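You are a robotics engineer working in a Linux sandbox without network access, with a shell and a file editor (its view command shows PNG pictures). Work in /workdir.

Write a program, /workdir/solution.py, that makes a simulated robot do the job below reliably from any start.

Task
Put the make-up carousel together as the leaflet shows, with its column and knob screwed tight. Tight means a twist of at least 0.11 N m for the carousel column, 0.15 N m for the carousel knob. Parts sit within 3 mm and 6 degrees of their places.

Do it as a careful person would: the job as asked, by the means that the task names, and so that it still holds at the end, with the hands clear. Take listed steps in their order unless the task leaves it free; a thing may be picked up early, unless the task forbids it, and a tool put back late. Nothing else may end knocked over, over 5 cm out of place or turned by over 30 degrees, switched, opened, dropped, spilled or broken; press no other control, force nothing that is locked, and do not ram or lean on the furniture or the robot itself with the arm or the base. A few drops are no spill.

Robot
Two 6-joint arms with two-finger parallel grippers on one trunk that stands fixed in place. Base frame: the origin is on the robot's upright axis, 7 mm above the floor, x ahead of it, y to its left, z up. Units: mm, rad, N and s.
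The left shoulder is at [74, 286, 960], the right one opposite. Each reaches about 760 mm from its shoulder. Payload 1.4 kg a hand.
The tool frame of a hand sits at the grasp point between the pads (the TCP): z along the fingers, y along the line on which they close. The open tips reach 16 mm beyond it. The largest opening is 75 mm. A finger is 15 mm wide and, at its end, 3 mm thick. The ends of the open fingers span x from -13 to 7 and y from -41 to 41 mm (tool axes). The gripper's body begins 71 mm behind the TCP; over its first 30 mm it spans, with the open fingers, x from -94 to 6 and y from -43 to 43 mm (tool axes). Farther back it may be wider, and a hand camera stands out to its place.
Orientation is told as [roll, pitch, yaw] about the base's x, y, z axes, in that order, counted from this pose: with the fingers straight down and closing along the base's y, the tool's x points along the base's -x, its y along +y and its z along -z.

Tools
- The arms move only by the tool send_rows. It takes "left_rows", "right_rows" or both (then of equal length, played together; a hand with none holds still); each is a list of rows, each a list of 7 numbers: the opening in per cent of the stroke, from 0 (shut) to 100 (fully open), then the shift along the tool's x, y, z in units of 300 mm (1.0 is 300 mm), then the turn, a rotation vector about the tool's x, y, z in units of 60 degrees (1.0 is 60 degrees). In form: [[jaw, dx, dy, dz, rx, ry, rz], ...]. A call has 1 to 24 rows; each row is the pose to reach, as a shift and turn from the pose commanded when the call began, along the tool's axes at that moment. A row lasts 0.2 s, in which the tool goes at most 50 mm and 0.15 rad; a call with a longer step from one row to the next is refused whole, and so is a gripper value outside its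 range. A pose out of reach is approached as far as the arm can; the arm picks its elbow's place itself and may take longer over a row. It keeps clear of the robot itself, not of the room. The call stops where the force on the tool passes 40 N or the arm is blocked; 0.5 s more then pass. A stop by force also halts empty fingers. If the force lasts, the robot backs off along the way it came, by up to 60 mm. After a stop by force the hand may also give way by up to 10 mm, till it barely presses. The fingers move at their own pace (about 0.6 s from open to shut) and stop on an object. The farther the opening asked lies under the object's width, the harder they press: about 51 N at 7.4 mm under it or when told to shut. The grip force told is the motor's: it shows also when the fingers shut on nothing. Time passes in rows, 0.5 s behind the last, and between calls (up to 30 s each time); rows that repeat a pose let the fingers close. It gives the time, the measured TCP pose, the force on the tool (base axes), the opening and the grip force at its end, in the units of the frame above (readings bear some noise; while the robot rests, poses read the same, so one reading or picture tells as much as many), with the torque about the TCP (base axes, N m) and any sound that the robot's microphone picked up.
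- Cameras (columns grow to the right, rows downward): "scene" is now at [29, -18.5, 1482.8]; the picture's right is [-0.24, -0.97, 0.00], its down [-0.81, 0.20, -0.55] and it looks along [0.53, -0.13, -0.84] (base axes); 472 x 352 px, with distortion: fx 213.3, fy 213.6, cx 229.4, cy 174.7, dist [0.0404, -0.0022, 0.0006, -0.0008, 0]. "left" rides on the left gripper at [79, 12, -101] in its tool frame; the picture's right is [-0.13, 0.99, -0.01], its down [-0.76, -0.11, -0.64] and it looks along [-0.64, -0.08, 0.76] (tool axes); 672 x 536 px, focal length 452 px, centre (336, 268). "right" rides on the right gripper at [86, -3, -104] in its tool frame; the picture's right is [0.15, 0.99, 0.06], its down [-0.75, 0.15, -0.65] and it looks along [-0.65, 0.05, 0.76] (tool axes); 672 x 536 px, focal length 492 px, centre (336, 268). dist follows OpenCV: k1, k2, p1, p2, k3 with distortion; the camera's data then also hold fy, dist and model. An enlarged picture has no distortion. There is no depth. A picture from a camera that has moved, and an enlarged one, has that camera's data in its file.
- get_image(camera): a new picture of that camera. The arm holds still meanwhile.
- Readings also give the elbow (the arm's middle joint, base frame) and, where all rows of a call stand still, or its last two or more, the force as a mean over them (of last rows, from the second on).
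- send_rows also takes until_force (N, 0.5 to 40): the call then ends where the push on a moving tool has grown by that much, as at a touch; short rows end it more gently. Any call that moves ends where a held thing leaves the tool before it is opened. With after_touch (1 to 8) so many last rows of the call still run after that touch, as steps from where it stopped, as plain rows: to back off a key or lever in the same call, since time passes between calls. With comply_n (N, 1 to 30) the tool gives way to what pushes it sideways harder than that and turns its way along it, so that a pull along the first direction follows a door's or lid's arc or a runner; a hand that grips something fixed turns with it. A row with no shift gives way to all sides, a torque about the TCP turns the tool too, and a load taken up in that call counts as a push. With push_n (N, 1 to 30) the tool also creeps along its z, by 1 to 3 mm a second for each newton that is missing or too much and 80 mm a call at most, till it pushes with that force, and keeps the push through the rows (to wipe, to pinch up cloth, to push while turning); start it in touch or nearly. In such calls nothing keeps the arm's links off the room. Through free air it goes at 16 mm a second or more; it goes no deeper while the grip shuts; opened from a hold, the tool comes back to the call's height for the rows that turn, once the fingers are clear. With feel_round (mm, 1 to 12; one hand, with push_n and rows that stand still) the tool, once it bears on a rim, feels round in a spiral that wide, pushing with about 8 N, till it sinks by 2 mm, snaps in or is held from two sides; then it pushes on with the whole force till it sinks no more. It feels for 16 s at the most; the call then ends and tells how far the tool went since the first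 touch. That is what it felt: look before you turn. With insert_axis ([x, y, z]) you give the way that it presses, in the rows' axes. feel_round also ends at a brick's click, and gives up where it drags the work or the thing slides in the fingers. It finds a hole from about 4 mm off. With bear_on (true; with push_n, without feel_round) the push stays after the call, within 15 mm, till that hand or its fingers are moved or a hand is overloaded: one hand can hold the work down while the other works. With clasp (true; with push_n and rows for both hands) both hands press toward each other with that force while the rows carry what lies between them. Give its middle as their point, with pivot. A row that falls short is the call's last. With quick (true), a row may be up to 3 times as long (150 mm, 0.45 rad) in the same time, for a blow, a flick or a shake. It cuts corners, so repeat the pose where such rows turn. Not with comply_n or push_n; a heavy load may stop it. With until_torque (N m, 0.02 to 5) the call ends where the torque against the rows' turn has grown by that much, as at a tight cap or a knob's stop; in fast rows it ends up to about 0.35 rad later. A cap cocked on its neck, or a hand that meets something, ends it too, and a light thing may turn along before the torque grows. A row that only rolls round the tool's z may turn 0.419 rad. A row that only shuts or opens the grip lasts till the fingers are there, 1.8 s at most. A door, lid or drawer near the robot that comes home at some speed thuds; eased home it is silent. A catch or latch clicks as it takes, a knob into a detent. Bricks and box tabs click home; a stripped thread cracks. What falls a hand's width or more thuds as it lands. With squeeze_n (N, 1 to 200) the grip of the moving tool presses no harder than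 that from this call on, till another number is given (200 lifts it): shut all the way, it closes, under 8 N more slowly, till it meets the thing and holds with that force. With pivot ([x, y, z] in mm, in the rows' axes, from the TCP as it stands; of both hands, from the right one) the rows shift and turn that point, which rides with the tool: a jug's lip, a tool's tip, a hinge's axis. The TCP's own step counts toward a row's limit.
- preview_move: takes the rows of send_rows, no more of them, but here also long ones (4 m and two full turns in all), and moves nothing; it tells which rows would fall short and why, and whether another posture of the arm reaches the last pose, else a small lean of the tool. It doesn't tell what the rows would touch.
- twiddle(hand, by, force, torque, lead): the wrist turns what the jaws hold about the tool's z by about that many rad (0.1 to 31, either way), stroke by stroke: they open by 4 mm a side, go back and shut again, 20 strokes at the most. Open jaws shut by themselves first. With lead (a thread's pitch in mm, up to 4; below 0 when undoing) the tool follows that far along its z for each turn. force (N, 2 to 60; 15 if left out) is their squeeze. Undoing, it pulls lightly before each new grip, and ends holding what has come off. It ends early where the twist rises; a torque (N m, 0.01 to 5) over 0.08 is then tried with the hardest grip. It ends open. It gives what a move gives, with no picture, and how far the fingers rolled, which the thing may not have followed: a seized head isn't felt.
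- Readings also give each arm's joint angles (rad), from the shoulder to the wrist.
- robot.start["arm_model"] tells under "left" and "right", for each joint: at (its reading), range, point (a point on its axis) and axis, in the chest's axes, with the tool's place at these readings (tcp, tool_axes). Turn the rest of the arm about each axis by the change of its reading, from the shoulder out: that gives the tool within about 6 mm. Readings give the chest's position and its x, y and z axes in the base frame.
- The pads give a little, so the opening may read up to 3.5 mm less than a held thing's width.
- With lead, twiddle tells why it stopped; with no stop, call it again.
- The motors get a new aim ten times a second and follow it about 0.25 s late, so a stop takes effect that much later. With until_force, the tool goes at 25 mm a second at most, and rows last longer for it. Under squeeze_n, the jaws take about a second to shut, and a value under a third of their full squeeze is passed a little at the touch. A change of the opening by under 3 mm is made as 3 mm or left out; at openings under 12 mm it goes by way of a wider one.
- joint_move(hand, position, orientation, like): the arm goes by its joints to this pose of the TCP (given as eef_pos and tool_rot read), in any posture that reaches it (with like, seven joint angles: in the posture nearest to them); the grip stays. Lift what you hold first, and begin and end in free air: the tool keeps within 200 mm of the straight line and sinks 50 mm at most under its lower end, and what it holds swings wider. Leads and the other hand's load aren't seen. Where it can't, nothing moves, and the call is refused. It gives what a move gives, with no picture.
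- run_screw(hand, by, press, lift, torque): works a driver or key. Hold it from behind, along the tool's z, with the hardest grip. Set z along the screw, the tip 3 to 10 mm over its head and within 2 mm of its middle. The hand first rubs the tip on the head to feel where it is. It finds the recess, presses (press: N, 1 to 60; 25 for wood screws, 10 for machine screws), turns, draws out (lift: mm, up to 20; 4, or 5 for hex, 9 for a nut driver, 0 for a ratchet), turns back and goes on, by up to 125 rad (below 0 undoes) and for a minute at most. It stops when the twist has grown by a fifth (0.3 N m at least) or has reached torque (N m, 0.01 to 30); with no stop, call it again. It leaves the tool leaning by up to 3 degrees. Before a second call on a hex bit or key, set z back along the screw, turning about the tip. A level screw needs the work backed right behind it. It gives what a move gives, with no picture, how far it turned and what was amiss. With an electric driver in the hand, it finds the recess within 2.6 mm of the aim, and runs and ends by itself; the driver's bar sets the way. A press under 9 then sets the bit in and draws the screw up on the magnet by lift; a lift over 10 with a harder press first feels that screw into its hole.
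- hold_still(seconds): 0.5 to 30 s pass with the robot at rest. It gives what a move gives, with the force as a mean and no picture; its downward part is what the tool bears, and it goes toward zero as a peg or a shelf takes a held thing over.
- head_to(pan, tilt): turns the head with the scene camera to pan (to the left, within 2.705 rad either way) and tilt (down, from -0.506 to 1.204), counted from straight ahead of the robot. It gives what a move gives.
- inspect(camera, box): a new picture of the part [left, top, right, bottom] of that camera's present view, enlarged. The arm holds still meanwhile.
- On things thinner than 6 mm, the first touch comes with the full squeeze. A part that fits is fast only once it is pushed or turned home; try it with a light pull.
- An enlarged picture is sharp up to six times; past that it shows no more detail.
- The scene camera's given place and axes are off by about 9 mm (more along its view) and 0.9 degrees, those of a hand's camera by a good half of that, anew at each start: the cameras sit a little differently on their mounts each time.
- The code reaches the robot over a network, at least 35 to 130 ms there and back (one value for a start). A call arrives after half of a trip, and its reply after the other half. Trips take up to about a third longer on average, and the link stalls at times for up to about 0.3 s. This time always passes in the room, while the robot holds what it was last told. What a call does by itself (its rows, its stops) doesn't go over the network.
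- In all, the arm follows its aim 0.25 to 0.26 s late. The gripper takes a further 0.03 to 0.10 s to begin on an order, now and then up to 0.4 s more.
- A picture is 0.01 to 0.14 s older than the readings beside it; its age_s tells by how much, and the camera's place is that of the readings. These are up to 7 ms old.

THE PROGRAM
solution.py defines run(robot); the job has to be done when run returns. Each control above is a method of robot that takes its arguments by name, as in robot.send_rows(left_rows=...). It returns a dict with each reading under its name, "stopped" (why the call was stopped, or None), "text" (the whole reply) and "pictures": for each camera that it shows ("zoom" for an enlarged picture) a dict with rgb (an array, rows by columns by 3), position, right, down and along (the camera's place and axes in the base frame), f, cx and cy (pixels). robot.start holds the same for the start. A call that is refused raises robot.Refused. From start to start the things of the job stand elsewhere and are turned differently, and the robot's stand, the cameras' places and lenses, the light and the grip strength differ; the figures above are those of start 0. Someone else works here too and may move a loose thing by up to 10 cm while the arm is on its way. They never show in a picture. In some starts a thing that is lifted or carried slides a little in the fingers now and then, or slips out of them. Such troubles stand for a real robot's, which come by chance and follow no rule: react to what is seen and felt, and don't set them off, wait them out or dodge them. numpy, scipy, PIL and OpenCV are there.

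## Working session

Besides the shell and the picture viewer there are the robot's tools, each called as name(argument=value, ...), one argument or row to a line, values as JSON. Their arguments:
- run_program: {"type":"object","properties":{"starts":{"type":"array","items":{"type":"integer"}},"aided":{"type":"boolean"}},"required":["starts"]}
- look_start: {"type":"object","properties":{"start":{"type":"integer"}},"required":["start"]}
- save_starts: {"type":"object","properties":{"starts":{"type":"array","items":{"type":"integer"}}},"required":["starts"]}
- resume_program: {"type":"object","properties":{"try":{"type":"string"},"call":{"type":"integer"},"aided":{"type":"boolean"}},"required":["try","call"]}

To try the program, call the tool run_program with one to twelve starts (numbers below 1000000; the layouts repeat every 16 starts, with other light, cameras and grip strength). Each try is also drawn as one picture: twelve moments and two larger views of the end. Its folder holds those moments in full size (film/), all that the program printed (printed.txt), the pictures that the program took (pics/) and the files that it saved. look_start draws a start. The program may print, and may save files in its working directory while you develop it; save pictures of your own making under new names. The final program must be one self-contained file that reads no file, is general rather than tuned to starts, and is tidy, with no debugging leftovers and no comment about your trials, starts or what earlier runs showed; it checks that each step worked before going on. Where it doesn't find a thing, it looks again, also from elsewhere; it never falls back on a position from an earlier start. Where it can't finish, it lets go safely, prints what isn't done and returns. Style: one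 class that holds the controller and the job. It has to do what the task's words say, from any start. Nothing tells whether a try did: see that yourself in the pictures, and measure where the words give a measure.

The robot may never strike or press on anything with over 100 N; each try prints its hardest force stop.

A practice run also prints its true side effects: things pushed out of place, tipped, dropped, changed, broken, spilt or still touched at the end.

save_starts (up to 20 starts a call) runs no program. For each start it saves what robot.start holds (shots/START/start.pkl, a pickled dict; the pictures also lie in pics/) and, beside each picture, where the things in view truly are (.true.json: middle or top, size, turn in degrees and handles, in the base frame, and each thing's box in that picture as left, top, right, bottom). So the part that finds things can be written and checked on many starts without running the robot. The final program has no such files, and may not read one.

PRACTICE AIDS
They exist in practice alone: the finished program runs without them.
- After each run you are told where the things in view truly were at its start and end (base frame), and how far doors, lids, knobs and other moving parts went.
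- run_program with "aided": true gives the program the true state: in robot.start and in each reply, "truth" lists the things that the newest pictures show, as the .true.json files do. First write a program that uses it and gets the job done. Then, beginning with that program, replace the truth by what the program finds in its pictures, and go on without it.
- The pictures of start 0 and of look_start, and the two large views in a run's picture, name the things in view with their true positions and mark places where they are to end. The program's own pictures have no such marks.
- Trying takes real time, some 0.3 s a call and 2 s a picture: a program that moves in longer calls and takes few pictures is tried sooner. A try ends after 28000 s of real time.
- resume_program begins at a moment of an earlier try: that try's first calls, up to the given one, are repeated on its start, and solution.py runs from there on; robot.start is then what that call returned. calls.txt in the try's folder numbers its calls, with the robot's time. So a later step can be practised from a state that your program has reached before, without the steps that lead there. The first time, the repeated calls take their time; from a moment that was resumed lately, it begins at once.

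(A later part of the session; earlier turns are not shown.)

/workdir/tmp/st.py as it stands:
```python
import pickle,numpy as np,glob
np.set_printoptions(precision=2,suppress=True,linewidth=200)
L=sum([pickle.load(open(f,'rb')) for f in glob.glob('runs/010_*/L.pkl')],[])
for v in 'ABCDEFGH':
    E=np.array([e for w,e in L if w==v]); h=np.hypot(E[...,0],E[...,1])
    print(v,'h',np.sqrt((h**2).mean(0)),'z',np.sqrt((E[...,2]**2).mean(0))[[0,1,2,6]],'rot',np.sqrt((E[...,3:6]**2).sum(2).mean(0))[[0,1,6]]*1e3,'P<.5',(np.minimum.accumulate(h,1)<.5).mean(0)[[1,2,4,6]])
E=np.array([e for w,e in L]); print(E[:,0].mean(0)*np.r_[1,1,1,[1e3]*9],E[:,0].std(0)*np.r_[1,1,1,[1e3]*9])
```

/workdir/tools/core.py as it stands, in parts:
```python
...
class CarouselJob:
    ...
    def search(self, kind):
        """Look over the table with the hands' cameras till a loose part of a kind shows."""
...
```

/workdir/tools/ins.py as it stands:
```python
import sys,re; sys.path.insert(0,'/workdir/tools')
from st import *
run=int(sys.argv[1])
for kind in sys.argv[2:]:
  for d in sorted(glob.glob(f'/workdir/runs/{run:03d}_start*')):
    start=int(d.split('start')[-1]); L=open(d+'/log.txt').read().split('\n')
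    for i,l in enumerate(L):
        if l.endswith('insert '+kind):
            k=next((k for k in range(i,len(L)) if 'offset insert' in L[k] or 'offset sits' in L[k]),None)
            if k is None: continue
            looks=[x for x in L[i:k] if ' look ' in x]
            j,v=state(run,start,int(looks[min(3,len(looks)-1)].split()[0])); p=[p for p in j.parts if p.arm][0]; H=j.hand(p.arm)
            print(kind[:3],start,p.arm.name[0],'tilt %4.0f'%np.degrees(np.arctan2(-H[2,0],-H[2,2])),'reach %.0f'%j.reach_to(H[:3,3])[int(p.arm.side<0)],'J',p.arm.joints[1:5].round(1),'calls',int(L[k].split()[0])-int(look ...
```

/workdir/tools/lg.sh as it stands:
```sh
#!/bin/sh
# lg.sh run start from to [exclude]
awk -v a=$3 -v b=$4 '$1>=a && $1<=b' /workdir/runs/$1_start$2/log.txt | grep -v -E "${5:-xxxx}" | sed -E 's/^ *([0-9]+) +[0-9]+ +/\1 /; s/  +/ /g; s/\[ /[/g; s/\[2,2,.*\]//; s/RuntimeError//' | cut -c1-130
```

```bash
cd /workdir && cat src/e_handling.py
```

```text
    # ------------------------------------------------------------ getting to know the scene

    def loose(self):
        return [part for part in self.known() if not (part.arm or part.fitted or part is self.holder)]

    def survey(self):
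        """Clear the view of the table, check the loose parts and search for lost ones."""
        for arm in self.arms:
            self.park(arm)
        view = self.overview = self.table_view()
        self.look(view)
        self.find_carousel(view)
        self.forget_missing(view)
        self.map_table(view)
        self.find_all(view)
        self.map_table(view)

    def viewpoints(self, arm, point, distance=250):
        """The hand poses, in free air, from which its camera looks at a point."""
        yaw, tilt, roll = np.multiply(grid(range(0, 360, 15), range(-45, 20, 15), (-25, 0, 25)), DEG)
        poses = (shift(*point) @ turn("z", yaw) @ turn("x", roll) @ TOOL_DOWN @ turn("y", -tilt)
                 @ shift(*-arm.mount[:3] @ (0, 0, distance, 1)))
        return poses[np.isfinite(self.approach_costs(arm, poses, STROKE, away=-40 * ABOVE))]

    def calibrate(self, arm):
        """Learn an arm's errors from pictures of its fingers, and of the parts in many postures."""
        points = sorted((self.middle(part) for part in self.known() if part.kind != "divider"),
                        key=lambda point: length(point[:2] - arm.base[:2, 3]))
        poses = np.vstack([self.viewpoints(arm, point, 280) for point in points[:5]])
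        elbows = self.joints_at(arm, poses)[:, 2]
        poses = poses[elbows >= min(np.median(elbows), 0.9)]
        joints = self.joints_at(arm, poses) * (2, 1, 1, 1, 1.5, 0.7)
        novelty = 9 - length(joints - joints.mean(0))
        for opening in (STROKE * share for share in (0.15, 0.5, 1, 1, 1, 1)):
            chosen = novelty.argmax()
            novelty = np.minimum(novelty, length(joints - joints[chosen]))
            changed, arm.jaw = arm.jaw != opening, opening
            self.travel(arm, poses[chosen])
            view = self.hand_view(arm)
            if changed:
                self.observe_fingers(view)
            self.look(view)
        self.park(arm)

    def reach_to(self, points):
        """How far points lie from each arm's upright axis."""
        return np.array([length(points[..., :2] - arm.base[:2, 3]) for arm in self.arms])

    def nearest_arm(self, part):
        return self.arms[self.reach_to(self.middle(part)).argmin()]

    def room_beside(self, part, points):
        """How far spots on the table lie from a part."""
        middle = self.middle(part)
        if self.where(part)[2, 2] > 0.7 and len(part.shape.tubes):
            return length(points[:, :2] - middle[:2]) - part.shape.radius * self.scale
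        return self.distance(part, points * (1, 1, 0) + middle * UP)

    def choose_spot(self):
        """Choose where to build: on the table, near both arms, with few parts in the way."""
        x, y = grid(np.arange(370, 600, 8), np.arange(-240, 200, 8))
        spots = np.c_[x, y, 0 * x]
        radius = self.lower.shape.radius * self.scale
        reach = self.reach_to(spots)
        cost = (reach[1] + 0.6 * reach[0] + 2 * np.maximum(reach.max(0) - 560, 0)
                + 30 * np.maximum(radius - 12 - on_map(self.table_room, spots), 0)
                + 30 * np.maximum(radius + 15 - on_map(self.free_room, spots), 0))
        for part in self.known():
            if part is not self.foot:
                overlap = np.maximum(radius + 15 - self.room_beside(part, spots), 0)
                cost += 30 * overlap if part.kind in ("holder", "divider") else 25 * (overlap > 0)
        return spots[cost.argmin()]

    def room_for(self, part, spots, ignored=()):
        """How much bare table would be left round a part at each of the spots."""
        room = np.min([on_map(self.table_room, spots), on_map(self.free_room, spots),
                       ball_gaps(np.c_[spots[:, :2], 0 * spots[:, :2]], self.reserved)]
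                      + [self.room_beside(other, spots) for other in self.known()
                         if other not in (part, *ignored)], 0)
        return room - max(part.shape.radius, part.shape.height / 2) * self.scale

    def free_spots(self, part):
        """A few bare spots that a part fits on: handy for either arm, and for both."""
        x, y = grid(np.arange(320, 700, 10), np.arange(-500, 500, 10))
        spots = np.c_[x, y, 0 * x]
        room = self.room_for(part, spots)
        cost = 2 * np.maximum(50 - room, 0) + 100 * np.maximum(12 - room, 0)
        reach = abs(self.reach_to(spots) - 400)
        return spots[[(cost + way).argmin() for way in (*reach, reach.max(0))]]

    # ------------------------------------------------------------ handling

    def resting_places(self, part):
        """Poses in which a part can be left on the table for a while."""
        rests = np.eye(4)[None]
        if part.shape.colour == "gold" or (part.kind == "cup" and self.where(part)[2, 2] < 0.7):
            rests = np.r_[self.rest_poses(part, TOPPLED if part.kind == "cup" else USUAL)[::4], rests]
        return (shift(*self.free_spots(part).T)[:, None] @ rests).reshape(-1, 4, 4)

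    def grips_here(self, part):
        """The grips of the first style that gets at a part where it is, and their costs."""
        for rank, style in enumerate(STYLES[part.kind]):
            grips = self.grips(part, style)
            costs = self.grip_costs(part, self.where(part)[None], grips)[:, 0] + 8 * rank
            if np.isfinite(costs.min()):
                break
        return grips, costs

    def take(self, part, goals):
        """Get hold of a part so that it can be set at one of the goals.

        A part out of reach is dragged nearer. Where no grip serves both ends, the
        part is first set down on the table in a handier way; a divider, which
        wouldn't stand there, is passed to the other hand.
        """
        for _ in range(7):
            if not part.arm:
                self.fetch(part, goals)
            elif np.isfinite(self.placings(part, goals)[1].min()):
                return
            elif part.kind == "divider":
                self.hand_over(part, goals)
            else:
                self.set_down(part, self.resting_places(part))
        raise RuntimeError(f"no grip brings the {part.kind} to its place")

    def fetch(self, part, goals):
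        """Pick a part up for one of the goals, or else move it so that this can be done."""
        if part.doubted:
            self.examine(part)
        grips, here = self.grips_here(part)
        if np.isinf(here.min()):
            return self.tow(part)
        onward = there = self.grip_costs(part, goals, grips).min((1, 3))
        if part.kind == "divider":
            return self.pick(part, grips, here + np.minimum(there, 9)[..., None])
        rests = self.resting_places(part)
        between = self.grip_costs(part, rests, grips).min(3)
        for _ in range(3):
            ahead = (between + onward[:, None]).min((0, 2)) + REGRASP_COST
            onward = np.minimum(there, (between + ahead[:, None]).min(1))
        costs = (between + here.min(2)[:, None]).min((0, 2)) + ahead
        if (here.min(2) + there).min() < costs.min():
            return self.pick(part, grips, here + there[..., None])
        if np.isinf(costs.min()):
            return self.tow(part)
        self.pick(part, grips, here + between[:, costs.argmin(), :, None])
        return self.set_down(part, rests[[costs.argmin()]])

    def views_of(self, part, arm):
        """Views of a part: from the head, then from a hand's camera on ever new sides."""
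        yield self.head_view(self.middle(part))
        poses = self.viewpoints(arm, self.middle(part))
        eyes, novelty = (poses @ arm.mount)[:, :3, 3], np.inf
        for _ in range(min(3, len(poses))):
            novelty = np.minimum(novelty, length(eyes - (self.hand(arm) @ arm.mount)[:3, 3]))
            arm.jaw = STROKE
            self.travel(arm, poses[(novelty + eyes[:, 2]).argmax()])
            yield self.hand_view(arm)
        self.park(arm)
        yield self.head_view(self.middle(part))

    def examine(self, part):
        """Look from several sides at a part whose pose is in doubt."""
        arm = self.nearest_arm(part)
        self.park(self.other(arm))
        seen = []
        for view in self.views_of(part, arm):
            self.look(view)
            seen.append(part.seen)
            if part.seen and part.kind == "divider":
                self.observe_top(view, part)
        part.marked, part.doubted = True, False
        if seen.count(True) <= seen.count(False):
            self.lose(part)
            self.search(part.kind)
            raise RuntimeError(f"the {part.kind} isn't as it seemed")

    def towing_hand(self, part, step, ignored):
        """The best arm, hand pose and opening for dragging or pushing a part by a step, if any."""
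        middle, pose = self.middle(part), self.where(part)
        frame = pose @ turn("z", np.arctan2(step[1], step[0]) - heading(pose))
        rear = ((middle - apply(pose, np.vstack(part.shape.pieces) * self.scale)) @ unit(step)).max()
        holds = [(apply(frame, self.scale * np.array([point]))[0], opening)
                 for *point, opening in TOWS.get(part.kind, ())]
        holds.append((np.r_[middle[:2], max(0.7 * middle[2], 9)] - (rear + 14) * unit(step), 0))
        yaw, tilt, roll = np.multiply(grid(range(-40, 41, 10), np.r_[0:30:10, 30:71:2],
                                           range(-105, 106, 15)), DEG)
        plans = []
        for arm, (point, opening) in itertools.product(self.arms, holds):
            x, y = middle[:2] - arm.base[:2, 3]
            hands = (shift(*point) @ turn("z", np.arctan2(y, x) + yaw) @ TOOL_DOWN @ turn("y", -tilt)
                     @ turn("z", roll) @ shift(z=-11.5))
            askew = (hands[:, :3, 1] @ pose[:3, 2]) ** 2 + hands[:, 2, 1] ** 2
            costs = self.approach_costs(arm, hands, opening, (self.other(arm), *ignored)) + askew
            good = np.isfinite(costs)
            for share in (0.3, 0.6, 1):
                costs[good] += 0.3 * self.pose_costs(arm, shift(*share * step) @ hands[good], opening,
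                                                     (self.other(arm), part, *ignored))
            plans.append((costs.min() + 3 * (point is holds[-1][0]), arm, hands[costs.argmin()], opening))
        best = min(plans, key=lambda plan: plan[0])
        return best[1:] if np.isfinite(best[0]) else None

    def plan_tow(self, part):
        """A step that brings a part nearer or into the open; its lane, and the hand that does it."""
        middle = self.middle(part)
        steps = (spins(24)[:, None] @ shift([45, 70, 95]))[..., :3, 3].reshape(-1, 3)
        handy = [other for other in self.movable(part) if self.reach_to(self.middle(other)).min() < 570]
        now, cleared = (sum(3 * np.maximum(10 - self.room_for(part, middle + share * steps, ignored), 0)
                            for share in (0.5, 1)) for ignored in ((), handy))
        costs = (np.maximum(self.reach_to(middle + steps).min(0), 450) + np.minimum(now, cleared + 55)
                 + 0.3 * np.maximum(60 - self.room_for(part, middle + steps, handy), 0))
        for k in np.argsort(costs)[:16]:
            lane = np.c_[middle + np.outer((0.5, 1), steps[k]), [part.shape.radius * self.scale + 15] * 2]
            lane = lane[:2 * (now[k] > cleared[k] + 55)]
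            plan = self.towing_hand(part, steps[k], self.standing_in(lane, part))
            if plan:
                return steps[k], lane, *plan
        raise RuntimeError(f"the {part.kind} is out of reach")

    def tow(self, part):
        step, lane, arm, hand, opening = self.plan_tow(part)
        grip = inverse(self.where(part)) @ hand
        self.clear_ground(lane, part)
        self.park(self.other(arm))
        self.reach_for(arm, part, grip, opening)
        self.nudge(arm, -8 * UP)
        self.set_jaw(arm, 0, 12)
        self.move(arm, shift(*step) @ self.hand(arm), 5)
        self.put(part, shift(*step) @ self.where(part), 2 * NUDGED)
        self.back_off(arm, opening)
        self.survey()
        if part.pose is None:
            raise RuntimeError(f"the {part.kind} was lost from sight")

    def pick(self, part, grips, costs):
        """Pick a part up with the cheapest arm and grip."""
        side, way, spin = np.unravel_index(costs.argmin(), costs.shape)
        arm, style, grip = self.arms[side], grips.style, grips.poses[way, spin]
        square = grips.poses[way, spin - spin % len(style.rolls)]
        self.park(self.other(arm))
        part.doubted = part.kind == "divider" or self.mishaps > 1
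        self.reach_for(arm, part, grip, self.opening_for(style))
        if spin % len(style.rolls):
            self.swing_up(arm, part, grip @ inverse(square))
        self.close_on(arm, part, square, style)
        hand = self.hand(arm)
        for height, pace in ((8, 3), (20, 4), (RISE, 12)):
            self.move(arm, shift(z=height) @ hand, pace)
        self.check_hold(part)
        if part.kind == "divider" and style is not OVER_TOP[0]:
            self.present(part)

    def swing_up(self, arm, part, change):
        """Raise a leaning divider about its far edge, till it is in line with the fingers round it."""
        before = self.middle(part)
        self.put(part, self.where(part) @ change, SLIPPED, arm=arm, frame=self.hand(arm))
        self.set_jaw(arm, 0, 2)
        self.nudge(arm, 2.4 * (before - self.middle(part)))

    def reach_for(self, arm, part, grip, opening, away=RISE * ABOVE):
        """Bring the open fingers round a part, watching it on the way."""
        planned = self.where(part)
        arm.jaw = STROKE
        self.travel(arm, backed_off(planned @ grip, away))
        for share in (0.45, 0):
            self.look(self.hand_view(arm))
            self.confirm(part)
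            if length((self.where(part) - planned)[:3, 3]) > 15:
                raise RuntimeError(f"the {part.kind} has moved")
            if share:
                self.set_jaw(arm, opening)
            pose = backed_off(self.where(part) @ grip, share * away)
            self.move(arm, pose, 10)
            self.settle(arm, pose, 0.8 if part.kind == "divider" else 1.5)
        if length((pose - self.hand(arm))[:3, 3]) > 8:
            raise RuntimeError(f"the fingers don't get to the {part.kind}")

    def close_on(self, arm, part, grip, style):
        """Shut the fingers on a part, which centres it between them."""
        if style is EDGE_TO_EDGE:
            self.nudge(arm, -7 * UP)
        # Shutting slowly spares the holder a jolt, which would topple the other dividers.
        if part.kind == "divider":
            self.set_jaw(arm, 0, 2)
        self.set_jaw(arm, 0, style.squeeze)
        width = style.width * self.scale
        if not 0.85 * width - 1.6 < arm.opening < 1.1 * width + 3:
            raise RuntimeError(f"the fingers missed the {part.kind}")
        hand, pose = self.hand(arm), self.where(part)
        closing, centre = (pose @ grip)[:3, [1, 3]].T
        across = hand[:3, 1] * (hand[:3, 1] @ (hand[:3, 3] - centre))
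        self.put(part, shift(*across) @ swing(closing, hand[:3, 1], centre) @ pose,
                 (0.7, 0.25, 0.7, 0.015, 0.03, 0.01), arm=arm, frame=hand, kept=(1, 0, 1, 0, 1, 0))
        part.style, part.doubted = style, False

    def still_held(self, part):
        return part.arm.opening > 0.5 * part.style.width - 0.6

    def check_hold(self, part, carrier=None, slip=0.1):
        """See that a part still sits in the fingers, and how; and how it stands to its carrier."""
        if not self.still_held(part):
            raise RuntimeError(f"the {part.kind} slipped out of the fingers")
        self.loosen(part, slip * SLIPPED, self.hand(part.arm))
        self.look(self.hand_view(part.arm))
        part_seen, carrier_seen = part.seen, carrier and carrier.seen
        self.look(self.head_view(self.middle(part)), [part, carrier] if carrier else [part])
        if carrier and carrier.seen is False and not carrier_seen:
            raise RuntimeError(f"the {carrier.kind} isn't where it should be")
        if carrier and {part_seen, part.seen} - {None} == {False} and part.kind != "divider":
            raise RuntimeError(f"the {part.kind} has shifted in the fingers")

    def poses_in_air(self, part, *points):
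        """Poses of a part, turned every way, with its middle at one of the points."""
        turns = np.tile(np.eye(4), (1500, 1, 1))
        turns[:, :3, :3] = Rotation.from_quat(self.random.normal(size=(1500, 4))).as_matrix()
        return (shift(*np.transpose(points))[:, None] @ turns
                @ shift(z=-part.shape.height / 2)).reshape(-1, 4, 4)

    def present(self, part):
        """Turn a held divider's face to the head camera, to see how it sits in the fingers."""
        arm, eye = part.arm, self.locate_camera(self.overview)[0][:3, 3]
        point = np.array([420, 230 * arm.side, 170])
        poses = self.poses_in_air(part, point)
        hands = poses @ inverse(part.pose)
        costs = (self.pose_costs(arm, hands, arm.opening)
                 + 0.5 * length(turn_vector(inverse(self.hand(arm)) @ hands)))
        balls = self.moving_balls(arm, arm.opening)
        for k in np.flatnonzero(np.isfinite(costs)):
            hidden = hidden_by_balls(move_balls(hands[k], balls), apply(poses[k], part.shape.inside), eye)
            costs[k] += 8 * hidden.mean() - 5 * min(abs(poses[k, :3, 1] @ unit(eye - point)), 0.7)
        self.travel(arm, hands[costs.argmin()])
        self.loosen(part, SLIPPED, self.hand(arm))
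        view = self.head_view(point)
        if self.observe(view, part):
            self.observe_top(view, part)

    def plan_hand_over(self, part, goals):
        """Where to hold a divider out, and the grip and style in which the other hand takes it."""
        giver, taker = part.arm, self.other(part.arm)
        holding = move_balls(inverse(part.pose), self.moving_balls(giver, self.opening_for(part.style)))

        def apart(grip, opening):
            return ball_gaps(move_balls(grip, self.moving_balls(taker, opening)), holding).min()

        options, plans = [], []
        for style in (*OVER_TOP[:2], OVER_SIDE):
            grips = self.grips(part, style)
            there = self.grip_costs(part, goals, grips)[int(taker.side < 0)].min((0, 2))
            for way, spin in np.ndindex(grips.poses.shape[:2]):
                grip = grips.poses[way, spin]
                gap = min(apart(grip, self.opening_for(style)),
                          apart(backed_off(grip, RISE * ALONG), STROKE) - ARMS_APART)
                # A grip that doesn't serve the goals should leave the top free for the next.
                if gap > 3:
                    options.append((min(there[way], 9 + grip[2, 3] / 20) + 10 / gap, grip, style))
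        poses = self.poses_in_air(part, (400, 0, 230), (400, -90, 230), (400, 90, 230))
        giving = self.approach_costs(giver, poses @ inverse(part.pose), STROKE, (taker,), RISE * ALONG)
        poses, giving = poses[np.isfinite(giving)], giving[np.isfinite(giving)]
        for cost, grip, style in sorted(options, key=lambda option: option[0])[:30]:
            costs = giving + self.approach_costs(taker, poses @ grip, STROKE, (giver, part), RISE * ALONG)
            if np.isfinite(costs.min()):
                plans.append((cost + costs.min(), poses[costs.argmin()], grip, style))
        if not plans:
            raise RuntimeError("the divider can't be passed to the other hand")
        return min(plans, key=lambda plan: plan[0])[1:]

    def hand_over(self, part, goals):
        giver, taker, opening = part.arm, self.other(part.arm), self.opening_for(part.style)
        pose, grip, style = self.plan_hand_over(part, goals)
        self.travel(giver, pose @ inverse(part.pose))
        self.reach_for(taker, part, grip, self.opening_for(style), RISE * ALONG)
        self.close_on(taker, part, grip, style)
        self.back_off(giver, opening, RISE * ALONG)
        self.park(giver)
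        self.present(part)

    def placings(self, part, goals):
        """All poses that put a held part at one of the goals, and how awkward each is."""
        goals = (goals[:, None] @ part.style.spins).reshape(-1, 4, 4)
        hands = shift(z=3) @ goals @ inverse(part.pose)
        return goals, self.holding_costs(part, goals, hands) + self.approach_costs(
            part.arm, hands, self.opening_for(part.style), away=(RISE - 6) * ABOVE)

    def bring_over(self, part, goals, height):
        """Carry a held part to above the handiest of the goals; gives that goal."""
        goals, costs = self.placings(part, goals)
        if np.isinf(costs.min()):
            raise RuntimeError(f"the {part.kind} can't be put in place as it is held")
        self.travel(part.arm, shift(z=height) @ goals[costs.argmin()] @ inverse(part.pose))
        return goals[costs.argmin()]

    def steer(self, part, pose, tolerance=None, pace=10):
        """Move a held part to a pose; with a tolerance, till its origin is that near."""
        self.move(part.arm, pose @ inverse(part.pose), pace)
        if tolerance:
            self.settle(part.arm, pose @ inverse(part.pose), tolerance, pose[:3, 3])

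    def back_off(self, arm, opening, away=(RISE - 5) * ABOVE):
        """Stop pushing, open the fingers so far and draw them away."""
        self.relax(arm)
        self.set_jaw(arm, opening)
        self.move(arm, backed_off(self.hand(arm), away), 10)

    def let_go(self, part, pose, spreads, parent=None):
        """Take the hand from a part that is to stay at about this pose, and look at it."""
        arm = part.arm
        self.put(part, pose, spreads, parent)
        self.back_off(arm, self.opening_for(part.style))
        self.set_jaw(arm, STROKE)
        self.look(self.hand_view(arm))

    def set_down(self, part, goals):
        """Set a held part on the table, at one of the goals."""
        goal = self.bring_over(part, goals, RISE)
        self.check_hold(part)
        self.steer(part, shift(z=8) @ goal, 3)
        self.steer(part, shift(z=-8) @ goal, pace=3)
        pose = shift(*(self.where(part) - goal)[:2, 3]) @ goal
        self.let_go(part, pose, (2, 2, 0.1, 0.003, 0.003, 0.03))

    def set_aside(self, part):
        """Move a part to a bare spot, resting as it does now."""
        pose = shift(*-self.middle(part)[:2]) @ self.where(part)
        turns = spins(8 if pose[2, 2] < 0.7 or part.shape.fold > 1 else 1)
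        goals = (shift(*self.free_spots(part).T)[:, None] @ turns @ pose).reshape(-1, 4, 4)
        self.take(part, goals)
        self.set_down(part, goals)

    def movable(self, but=None):
        """The parts that may be set aside when they are in the way."""
        return [part for part in self.loose() if part.kind != "divider" and part is not but]

    def standing_in(self, balls, but=None):
        """The movable parts that stand in or under some balls."""
        return [part for part in self.movable(but)
                if len(balls) and (self.room_beside(part, balls[:, :3]) < balls[:, 3]).any()]

    def clear_ground(self, balls, but=None):
        """Set aside what stands in or under some balls."""
        for part in self.standing_in(balls, but):
            self.reserved = np.r_[self.reserved[:1], balls * (1, 1, 0, 1)]
            self.set_aside(part)
        self.reserved = self.reserved[:1]
```

```bash
cd /workdir && for s in 1076 1060 1008 1027; do python tmp/f1.py 37 $s 0 knob 0 x 2>&1 | head -4| cut -c1-130; done; python tools/ins.py 37 column knob ring "lower tier" "upper tier" cup 2>&1 | cut -c1-150 | grep -v "^$" | head -90
```

```text
[([432.0, 59.0, 745.0], -97.0)]
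0.53 125 [419.0, 58.0, 13.0] [0.0, 1.0, 0.0]  True 0.75 0.0 0.0 0.0
0.43 94 [428.0, 76.0, 13.0] [-0.2, -1.0, 0.0]  True 0.48 0.0 0.0 0.0
0.38 127 [329.0, 487.0, 13.0] [0.9, -0.5, 0.0]  False 0.15 0.02 0.0 0.31
[([432.0, 59.0, 745.0], -97.0)]
0.52 125 [428.0, 55.0, 13.0] [0.2, 1.0, 0.0]  True 0.77 0.0 0.0 0.0
0.35 127 [338.0, 487.0, 13.0] [0.9, -0.5, 0.0]  False 0.16 0.04 0.0 0.05
0.35 94 [425.0, 73.0, 13.0] [-0.2, -1.0, 0.0]  True 0.49 0.0 0.0 0.0
[([423.0, 18.0, 748.0], 19.0)]
0.65 95 [419.0, 13.0, 14.0] [-0.9, -0.3, 0.0]  True 0.28 0.0 0.04 0.03
0.44 124 [401.0, 7.0, 14.0] [0.9, 0.3, 0.0]  False 0.17 0.05 0.11 0.0
0.37 125 [410.0, 7.0, 14.0] [0.3, -0.9, 0.0]  False 0.07 0.01 0.04 0.02
[([392.0, 96.0, 759.0], -12.0)]
0.61 94 [392.0, 91.0, 13.0] [-0.9, 0.3, 0.0]  True 0.59 0.0 0.0 0.0
0.38 129 [398.0, 94.0, 13.0] [-0.2, 1.0, 0.0]  True 0.47 0.0 0.0 0.0
0.37 125 [377.0, 97.0, 13.0] [0.9, -0.3, 0.0]  True 0.41 0.01 0.01 0.01
col 1000 r tilt   21 reach 405 J [ 0.4  1.4  1.  -0.1] calls 5 wig 0  [-0.2 -0.2 5.4 0.2 -0. -0.3]
col 1008 r tilt   20 reach 409 J [ 0.5  1.2  1.2 -0.3] calls 9 wig 0  [ 0.1 -0.6 4.1 0. 0.3 0.2]
col 1027 r tilt   10 reach 415 J [ 0.5  1.2  1.2 -0.1] calls 5 wig 0  [ 0.5 -0.1 5.3 0.3 -0.2 0.1]
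col 1031 r tilt   21 reach 472 J [0.7 1.  1.2 0.2] calls 8 wig 0  [ 0.1 -0.1 5.5 -0.3 -0.1 0.1]
col 1060 r tilt   21 reach 466 J [0.7 1.  1.2 0.3] calls 9 wig 0  [-0.2 0.2 4.9 -0.1 0. 0.1]
col 1064 r tilt   20 reach 404 J [ 0.5  1.3  1.1 -0.2] calls 6 wig 0  [-0. 0.9 6. 0.1 -0. 0.2]
col 1076 r tilt   20 reach 504 J [ 0.9  0.7  1.2 -0.1] calls 7 wig 0  [-0.3 -0.1 5.5 0.1 0.3 -0.1]
kno 1000 r tilt   20 reach 402 J [ 0.4  1.2  1.3 -0.1] calls 7 wig 0  [ 0.3 -0.4 8.2 0. 0.1 -0.1]
kno 1027 r tilt   20 reach 413 J [0.3 1.2 1.2 0.1] calls 20 wig 2  [ 3. -0.5 8.1 -0.2 -1.8 -0.1]
kno 1031 l tilt   90 reach 545 J [ 0.6  1.7 -0.7 -1. ] calls 15 wig 1  [ 0.4 -0.4 8.4 -0.3 -0.6 -0.2]
kno 1060 r tilt   20 reach 464 J [0.7 0.9 1.3 0. ] calls 9 wig 0  [-0.8 -1. 7.2 -0.4 0.4 0.1]
kno 1064 r tilt   20 reach 401 J [ 0.4  1.2  1.3 -0.1] calls 6 wig 0  [ 0.2 -0.5 8.1 0.2 0.4 0.1]
kno 1076 l tilt   19 reach 452 J [0.6 1.  1.2 0.2] calls 10 wig 0  [ 0.3 -0. 7.3 -0. 0.2 -0.1]
rin 1000 r tilt   10 reach 405 J [0.7 1.3 1.1 0.1] calls 12 wig 0  [-0.7 -1.1 1.2 -0.2 -0. 0. ]
rin 1003 r tilt   19 reach 482 J [ 0.8  1.   1.  -0.2] calls 11 wig 0  [ 0.1 -0.4 1.1 -0.1 0.3 0.1]
rin 1008 r tilt   10 reach 411 J [ 0.7  1.2  1.1 -0. ] calls 10 wig 0  [ 1.1 -0. 0.4 -0.1 -0.3 -0.2]
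rin 1009 r tilt   -0 reach 479 J [1.  0.7 1.4 0. ] calls 11 wig 0  [ 0.4 0.7 2.3 -0.1 0.1 -0.2]
rin 1015 r tilt    0 reach 455 J [0.8 1.1 1.3 0. ] calls 16 wig 0  [ 1.2 -0.3 -0.1 0.2 -0.4 -0. ]
rin 1027 r tilt    0 reach 418 J [ 0.8  1.1  1.2 -0. ] calls 17 wig 0  [-0.4 -0.6 2. 0.1 -0.1 0.5]
rin 1031 r tilt   -0 reach 473 J [0.9 0.9 1.3 0. ] calls 15 wig 0  [-0.4 0.4 2.3 0.1 0.5 -0.1]
rin 1060 l tilt   -0 reach 520 J [1.1 0.7 1.4 0. ] calls 18 wig 0  [ 0.5 -0.9 1.3 0.3 0.2 -0.2]
rin 1064 l tilt   20 reach 536 J [1.1 0.6 1.3 0.4] calls 14 wig 0  [-1.5 -0.3 2.4 0.1 0.2 -0.1]
rin 1072 r tilt    0 reach 415 J [ 0.7  1.3  1.2 -0. ] calls 16 wig 0  [ 0. 0.7 1.8 0.4 -0.2 0.2]
rin 1076 l tilt   -0 reach 457 J [0.8 1.1 1.1 0. ] calls 14 wig 0  [ 0.4 0.1 -0.6 -0.1 -0.2 -0. ]
rin 1079 l tilt   39 reach 482 J [1.  0.8 1.4 0.6] calls 10 wig 0  [-0.3 0.6 1.7 -0. 0.3 -0.2]
low 1000 l tilt   30 reach 535 J [ 0.9  0.9  0.9 -0.3] calls 15 wig 0  [ 0.7 -0. 2. -0.2 -0.2 -0. ]
low 1003 l tilt   30 reach 554 J [0.9 1.  0.7 0.2] calls 11 wig 0  [-0.7 0.4 -0.3 -0.3 0. -0.5]
low 1008 l tilt   40 reach 548 J [0.8 1.2 0.5 0.2] calls 8 wig 0  [ 0.1 0.2 0.8 0.1 -0.4 -0.1]
low 1009 r tilt   50 reach 469 J [0.5 1.7 0.1 0.6] calls 13 wig 0  [ 0.5 -0.1 0.7 -0.1 -0.3 -0.4]
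low 1015 l tilt   40 reach 549 J [0.8 1.2 0.5 0.2] calls 15 wig 0  [ 0.8 -0.6 -0.1 -0.5 -0.2 -0.7]
low 1027 l tilt   20 reach 513 J [ 0.9  0.8  1.1 -0.3] calls 12 wig 0  [-0.2 0.7 1.8 -0.2 -0.2 -0. ]
low 1031 l tilt   41 reach 542 J [ 0.8  1.1  0.7 -0.5] calls 15 wig 0  [ 0.3 -0.1 0.5 -0.1 0. 0.1]
low 1060 l tilt   21 reach 514 J [ 0.9  0.9  1.  -0.2] calls 19 wig 0  [ 0.1 0.2 0.9 -0.1 -0.2 0. ]
low 1064 l tilt   30 reach 534 J [ 0.9  1.   0.9 -0.3] calls 11 wig 0  [0.2 0.4 2. 0.3 0.1 0. ]
low 1076 l tilt   -0 reach 455 J [1.  0.8 1.3 0. ] calls 8 wig 0  [-0. 0.2 2.3 -0.1 -0.1 0. ]
upp 1000 r tilt   30 reach 374 J [ 0.2  1.6  0.9 -0.2] calls 19 wig 0  [ 0.2 -0.9 1.2 0.1 0.2 0.1]
upp 1008 r tilt   20 reach 415 J [0.5 1.1 1.3 0. ] calls 9 wig 0  [-0.6 0.5 1.7 -0. -0.1 0.2]
upp 1027 r tilt   40 reach 459 J [ 0.4  1.4  0.9 -0.6] calls 8 wig 0  [ 1. 0.2 1. 0.1 -0. 0.5]
upp 1031 r tilt   19 reach 423 J [ 0.5  1.1  1.3 -0.2] calls 10 wig 0  [ 1. 0.3 1.4 0.2 -0.4 0. ]
upp 1060 r tilt   50 reach 409 J [ 0.2  1.7  0.7 -0.7] calls 10 wig 0  [ 0.2 -0.4 1.7 0.3 -0.4 0.3]
upp 1064 r tilt   20 reach 373 J [ 0.3  1.4  1.2 -0.1] calls 9 wig 0  [ 0.3 0.7 1.2 0. 0.3 -0.2]
upp 1076 r tilt   51 reach 453 J [ 0.3  1.6  0.6 -0.7] calls 11 wig 0  [ 1. -0.5 0.7 0.3 -0.1 0.2]
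cup 1000 l tilt   30 reach 498 J [ 0.6  0.9  1.1 -0.1] calls 5 wig 0  [ 0.1 -0.3 -0.1 0.3 0. 0.1]
cup 1000 l tilt   40 reach 527 J [ 0.6  0.9  1.  -0.4] calls 10 wig 0  [-0.3 0.3 -0.6 -0. -0. -0.4]
cup 1000 l tilt   61 reach 568 J [ 0.5  1.4  0.2 -0.2] calls 13 wig 0  [ 1.7 -5.3 2.4 -3.4 -0.7 0.3]
cup 1027 l tilt   30 reach 500 J [0.6 0.9 1.1 0.2] calls 4 wig 0  [-0.1 -0.6 2.4 0.3 0.3 0.2]
cup 1027 l tilt   33 reach 487 J [ 0.5  1.   1.1 -0.3] calls 58 wig 0  [-0.4 -0.4 1.4 -0.3 -0.1 -0.7]
cup 1027 r tilt   19 reach 379 J [ 0.2  1.4  1.1 -0. ] calls 12 wig 0  [-0.4 -0.4 1.4 -0.3 -0.1 -0.7]
cup 1031 r tilt   29 reach 473 J [ 0.5  1.   1.2 -0.2] calls 7 wig 0  [ 0.3 -0.2 1.7 0. -0.1 0.2]
cup 1031 l tilt   40 reach 550 J [0.7 0.8 1.  0.2] calls 5 wig 0  [-0.4 0.5 2.1 0.3 -0. -0.1]
cup 1031 l tilt   49 reach 581 J [ 0.8  0.7  0.9 -0.6] calls 10 wig 0  [ 1.1 -0.4 0.6 -0.1 -0.3 0.4]
cup 1060 l tilt  -30 reach 474 J [ 0.6  1.   1.4 -0.5] calls 16 wig 0  [-0.9 0.9 0.9 0.1 0. -0.7]
cup 1060 l tilt   30 reach 519 J [0.7 0.8 1.2 0.3] calls 7 wig 0  [-0.1 0. 1.2 0.3 0. -0.2]
cup 1060 l tilt   40 reach 548 J [ 0.7  0.8  1.  -0.4] calls 7 wig 0  [-0.2 0.4 2.4 -0. 0.1 -0.1]
cup 1064 l tilt   30 reach 522 J [0.7 0.8 1.2 0.2] calls 8 wig 0  [-0.3 0.6 1.8 -0.1 -0.1 -0.2]
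cup 1064 l tilt   29 reach 426 J [0.4 1.7 0.5 0.1] calls 38 wig 0  [ 0.7 0.6 1.4 -0.2 -0.1 -0. ]
cup 1064 r tilt   19 reach 360 J [0.3 1.4 1.2 0. ] calls 5 wig 0  [ 0.7 0.6 1.4 -0.2 -0.1 -0. ]
cup 1064 l tilt   61 reach 579 J [0.7 1.  0.6 0.9] calls 9 wig 0  [-0.2 0.3 2.1 -0.1 -0.1 0. ]
cup 1076 l tilt  -30 reach 457 J [ 0.6  1.1  1.3 -0.5] calls 7 wig 0  [-0.3 -0. 2. -0.1 -0.1 -0.1]
cup 1076 l tilt   20 reach 413 J [ 0.4  1.2  1.2 -0.1] calls 6 wig 0  [-0.8 -0.7 0.5 -0.1 -0.1 -0.1]
```

```bash
cd /workdir && tools/lg.sh 037 1000 725 900 'xxx' | cut -c1-120 | grep -v "jaw 74" | head -90
```

```text
726 survey
734 look H low67 div68 div69 div57 upp74 cup79 cup76 cup67 hol56
734 pick knob view #2
734 reach_for right knob [-5.8 0. 37.6] 47.03
737 look r 0.3 div!39 kno69(6.1,15d) cup74 cup65 cup59
749 settled 10 [-30.2 -5.1 -2.7] 0.7d lag [-1. -0. -0.] room -0.01
750 look r 4.2 kno67 cup66 cup71 cup75
761 settled 10 [-33.6 -6.1 -0.2] 0.6d lag [0. 1. 0.] room 0.04
761 RAISE ("the fingers don't get to the knob")
761 PRINT Trouble: the fingers don't get to the knob.
761 recover
761 withdraw right
764 survey
772 look H low69 div65 div75 div61 upp66 cup79 cup76 cup67 hol56
772 lay_on knob
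772 take knob #1
772 tow knob
772 reach_for right knob [-8.3 -5.2 38.8] 36
775 look r 0.5 kno!5 cup64 cup58
776 look H 
779 settled 1 [-0.1 0.4 0.2] 0.2d lag [-2. 1. -3.] room 0.75
780 look r 0.9 kno!6 cup58 cup71
781 look H 
783 settled 1 [0.1 0.5 -0.7] 0.6d lag [-0. 1. -1.] room 0.73
785 jaw 0.0 0.0
789 survey
796 look H low69 div65 div72 div64 upp74 cup77 cup76 cup67 hol56
796 pick knob view #2
796 reach_for right knob [-9. 0. 30.7] 47.02
798 look r 1.2 div44 kno!17 hol51
799 look H 
802 settled 1 [-0.2 0.6 -0.9] 0.3d lag [-1. 2. -2.] room 0.30
803 look r 0.0 kno!17
804 look H 
805 settled 0 [0.5 0.4 0.8] 0.3d lag [-1. 1. -3.] room 0.37
806 jaw 0.0 10.2
806 RAISE ('the fingers missed the knob')
806 PRINT Trouble: the fingers missed the knob.
806 recover
806 withdraw right
809 survey
816 look H low68 div64 div74 div63 upp74 cup78 cup76 cup67 hol55
816 lay_on knob
816 take knob #1
816 pick knob view #2
816 reach_for right knob [-9. 0. 30.7] 47.02
818 look r 2.0 div48 kno!19 hol55
819 look H 
821 settled 0 [0.2 0.6 3.1] 0.4d lag [-1. 1. -2.] room 0.30
822 look r 0.0 kno!16
823 look H 
824 settled 0 [0.6 0.3 0.9] 0.2d lag [-1. 1. -3.] room 0.36
825 jaw 0.0 11.0
825 RAISE ('the fingers missed the knob')
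825 PRINT Trouble: the fingers missed the knob.
825 recover
825 withdraw right
828 survey
835 look H low70 div65 div67 div64 upp74 cup79 cup76 cup66 hol55
835 lay_on knob
835 take knob #1
835 examine knob
836 look H div56 upp68 hol53
838 look r 0.7 div59 div68 kno!7
841 look r 0.2 kno!10 cup54 hol42
844 look r 1.3 low70 div61 cup66 hol56
846 look H div58 upp68 hol52
846 search knob
849 look r 0.5 upp61 hol58
849 found knob [0, 1, 2] 1s
851 look r 0.1 hol53
851 found knob [0, 1, 2] 0s
854 look r 2.4 div54 upp62 cup77
854 found knob [0, 1, 2] 1s (0, [671.0, -71.0, 14.0], 0.01, False)
854 RAISE ("the knob isn't as it seemed")
854 PRINT Trouble: the knob isn't as it seemed.
854 recover
854 survey
861 look H low70 div64 div67 div65 upp74 kno60 cup79 cup76 cup66 hol57
861 lay_on knob
861 take knob #1
861 tow knob
861 reach_for right knob [-7.7 -5.7 39.1] 36
863 look r 1.5 kno68 cup58(4.8,1d)
867 settled 2 [-0.7 0.3 -2.9] 0.7d lag [0. -1. 2.] room 0.30
868 look r 0.5 kno62 cup72 cup73
872 settled 3 [-0.1 -1.1 0.6] 0.2d lag [-6. -1. -7.] room 0.20
874 jaw 27.4 13.5
878 survey
886 look H low68 div65 div67 div63 upp57 cup79 cup75 cup62(4.4,1d) hol57
```

```bash
cd /workdir && cat > tmp/g5.py <<'E'
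import glob,re
for d in sorted(glob.glob('/workdir/runs/03[27]_start*')):
    L=open(d+'/log.txt').read().split('\n')
    for i,l in enumerate(L):
        m=re.search(r'reach_for +(\w+) +(\w\w\w)',l)
        if not m: continue
        k=m.group(2); out=[]; big=False; ns=0
        for q in L[i+1:i+14]:
            if 'look' in q: out.append(q.split()[3]+':'+','.join(re.findall(k+r'!?\d+',q)[:1 if k!='div' else 6]))
            if 'settled' in q:
                ns+=1; v=[float(x) for x in re.search(r'\[(.*?)\]',q).group(1).split()]; e=sum(x*x for x in v)**.5
                if e>5: big=True; out.append('err%.0f room%s'%(e,q.split()[-1]))
            if 'RAISE' in q: out.append('RAISE'); break
            if ns==2 and 'jaw' in q: out.append('jaw'+q.split()[-1]); break
        s=' '.join(out)
        if big or (k!='div' and '!' in s): print(d[-14:].split('/')[-1],l.split()[0],k,s)
E
python tmp/g5.py | cut -c1-140 | head -50; tools/lg.sh 037 1008 112 126 | cut -c1-120; tools/lg.sh 037 1009 70 86| cut -c1-120;  tools/lg.sh 037 1027 612 637| cut -c1-120
```

```text
032_start66 971 cup r:cup75 r:cup68 err11 room0.51 RAISE
032_start66 1000 cup r:cup74 err6 room0.46 r:cup69 jaw7.8
032_start73 775 low l:low43 l:low!43 H:low57 jaw17.6
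032_start74 811 kno r:kno72 err12 room0.08 r:kno69
032_start75 983 cup r:cup!41 H:cup50 r:cup!36 H: jaw12.9
032_start75 1008 cup r:cup!31 H:cup75 r:cup!19 H:cup71 err15 room0.42 RAISE
032_start75 1063 cup r:cup!39 H:cup77 r:cup!32 H:cup82 jaw13.6
032_start76 680 div l:div58,div70,div75,div54,div73 l:div67,div75,div78,div51,div71 err6 room0.15 jaw1.3
032_start82 45 kno r:kno!0 H:kno!8 RAISE
032_start82 448 col l:col72 l:col72 err6 room0.61 jaw35.2
037_start1000 734 kno r:kno69 err31 room-0.01 r:kno67 err34 room0.04 RAISE
037_start1000 772 kno r:kno!5 H: r:kno!6 H: jaw0.0
037_start1000 796 kno r:kno!17 H: r:kno!17 H: jaw10.2
037_start1000 816 kno r:kno!19 H: r:kno!16 H: jaw11.0
037_start1000 1234 cup l:cup85 err5 room0.34 l:cup62 jaw10.8
037_start1008 117 rin r:rin66 r:rin!8 H:rin!7 RAISE
037_start1009 72 cup l:cup80 l:cup!15 H:cup!12 RAISE
037_start1027 615 upp r:upp59 err45 room0.00 r:upp57 err50 room0.00 RAISE
037_start1027 950 cup l:cup!39 l:cup46 jaw9.5
037_start1027 981 cup r:cup!12 H:cup75 r:cup!9 H:cup80 jaw0.1
037_start1027 1005 cup r:cup!12 H:cup74 r:cup!9 H:cup79 jaw0.0
112 let_go foot [430.2 -117.8 0. ] 
117 look r 0.9 foo61(2.0,0d) low51 cup51 cup56
117 CHECKPOINT place_foot () True cpu 13
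117 lay_on ring
117 take ring #1
117 pick ring view #2
117 reach_for right ring [1.3 -0.7 20. ] 70.37
119 look r 0.5 rin66 div65 div64
122 settled 1 [0.5 0.3 1.1] 0.4d lag [-2. -2. -3.] room 0.48
123 look r 0.2 rin!8 div51
124 look H rin!7
124 RAISE ("the ring isn't where it should be")
124 PRINT Trouble: the ring isn't where it should be.
124 recover
124 survey
71 look r 2.9 rin68(3.4,0d) div70(3.5,0d) col56(2.3,0d)
71 set_aside cup
71 take cup #3
71 pick cup view #2
72 reach_for left cup [-6.3 0. 56.1] 62.07
74 look l 1.4 foo80 low69 cup80 cup75 cup75
76 settled 0 [0.3 -0.1 2.9] 0.3d lag [-0. -1. -5.] room 0.43
77 look l 0.4 foo77 low66 cup!15 cup62 cup70
78 look H cup!12
78 RAISE ("the cup isn't where it should be")
78 PRINT Trouble: the cup isn't where it should be.
78 recover
78 withdraw left
81 survey
615 look H low71 div70 div51 div63 div50 div61 div62 col60 upp69 kno60 cup70 cup74 cup71(1.4,12d) hol52
615 CHECKPOINT screw ('column',) True cpu 43
615 lay_on upper tier
615 take upper tier #2
615 pick upper tier view #2
615 reach_for right upper tier [-62.4 32.1 22.9] 17.41
618 look r 0.7 upp59
630 settled 10 [-17.3 -41. -8. ] 62.5d lag [-2. -3. -3.] room 0.00
631 look r 0.1 upp57
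635 settled 3 [-7. -49.3 -0.7] 63.0d lag [-10. -8. -18.] room 0.00
635 RAISE ("the fingers don't get to the upper tier")
635 PRINT Trouble: the fingers don't get to the upper tier.
635 recover
635 withdraw right
```

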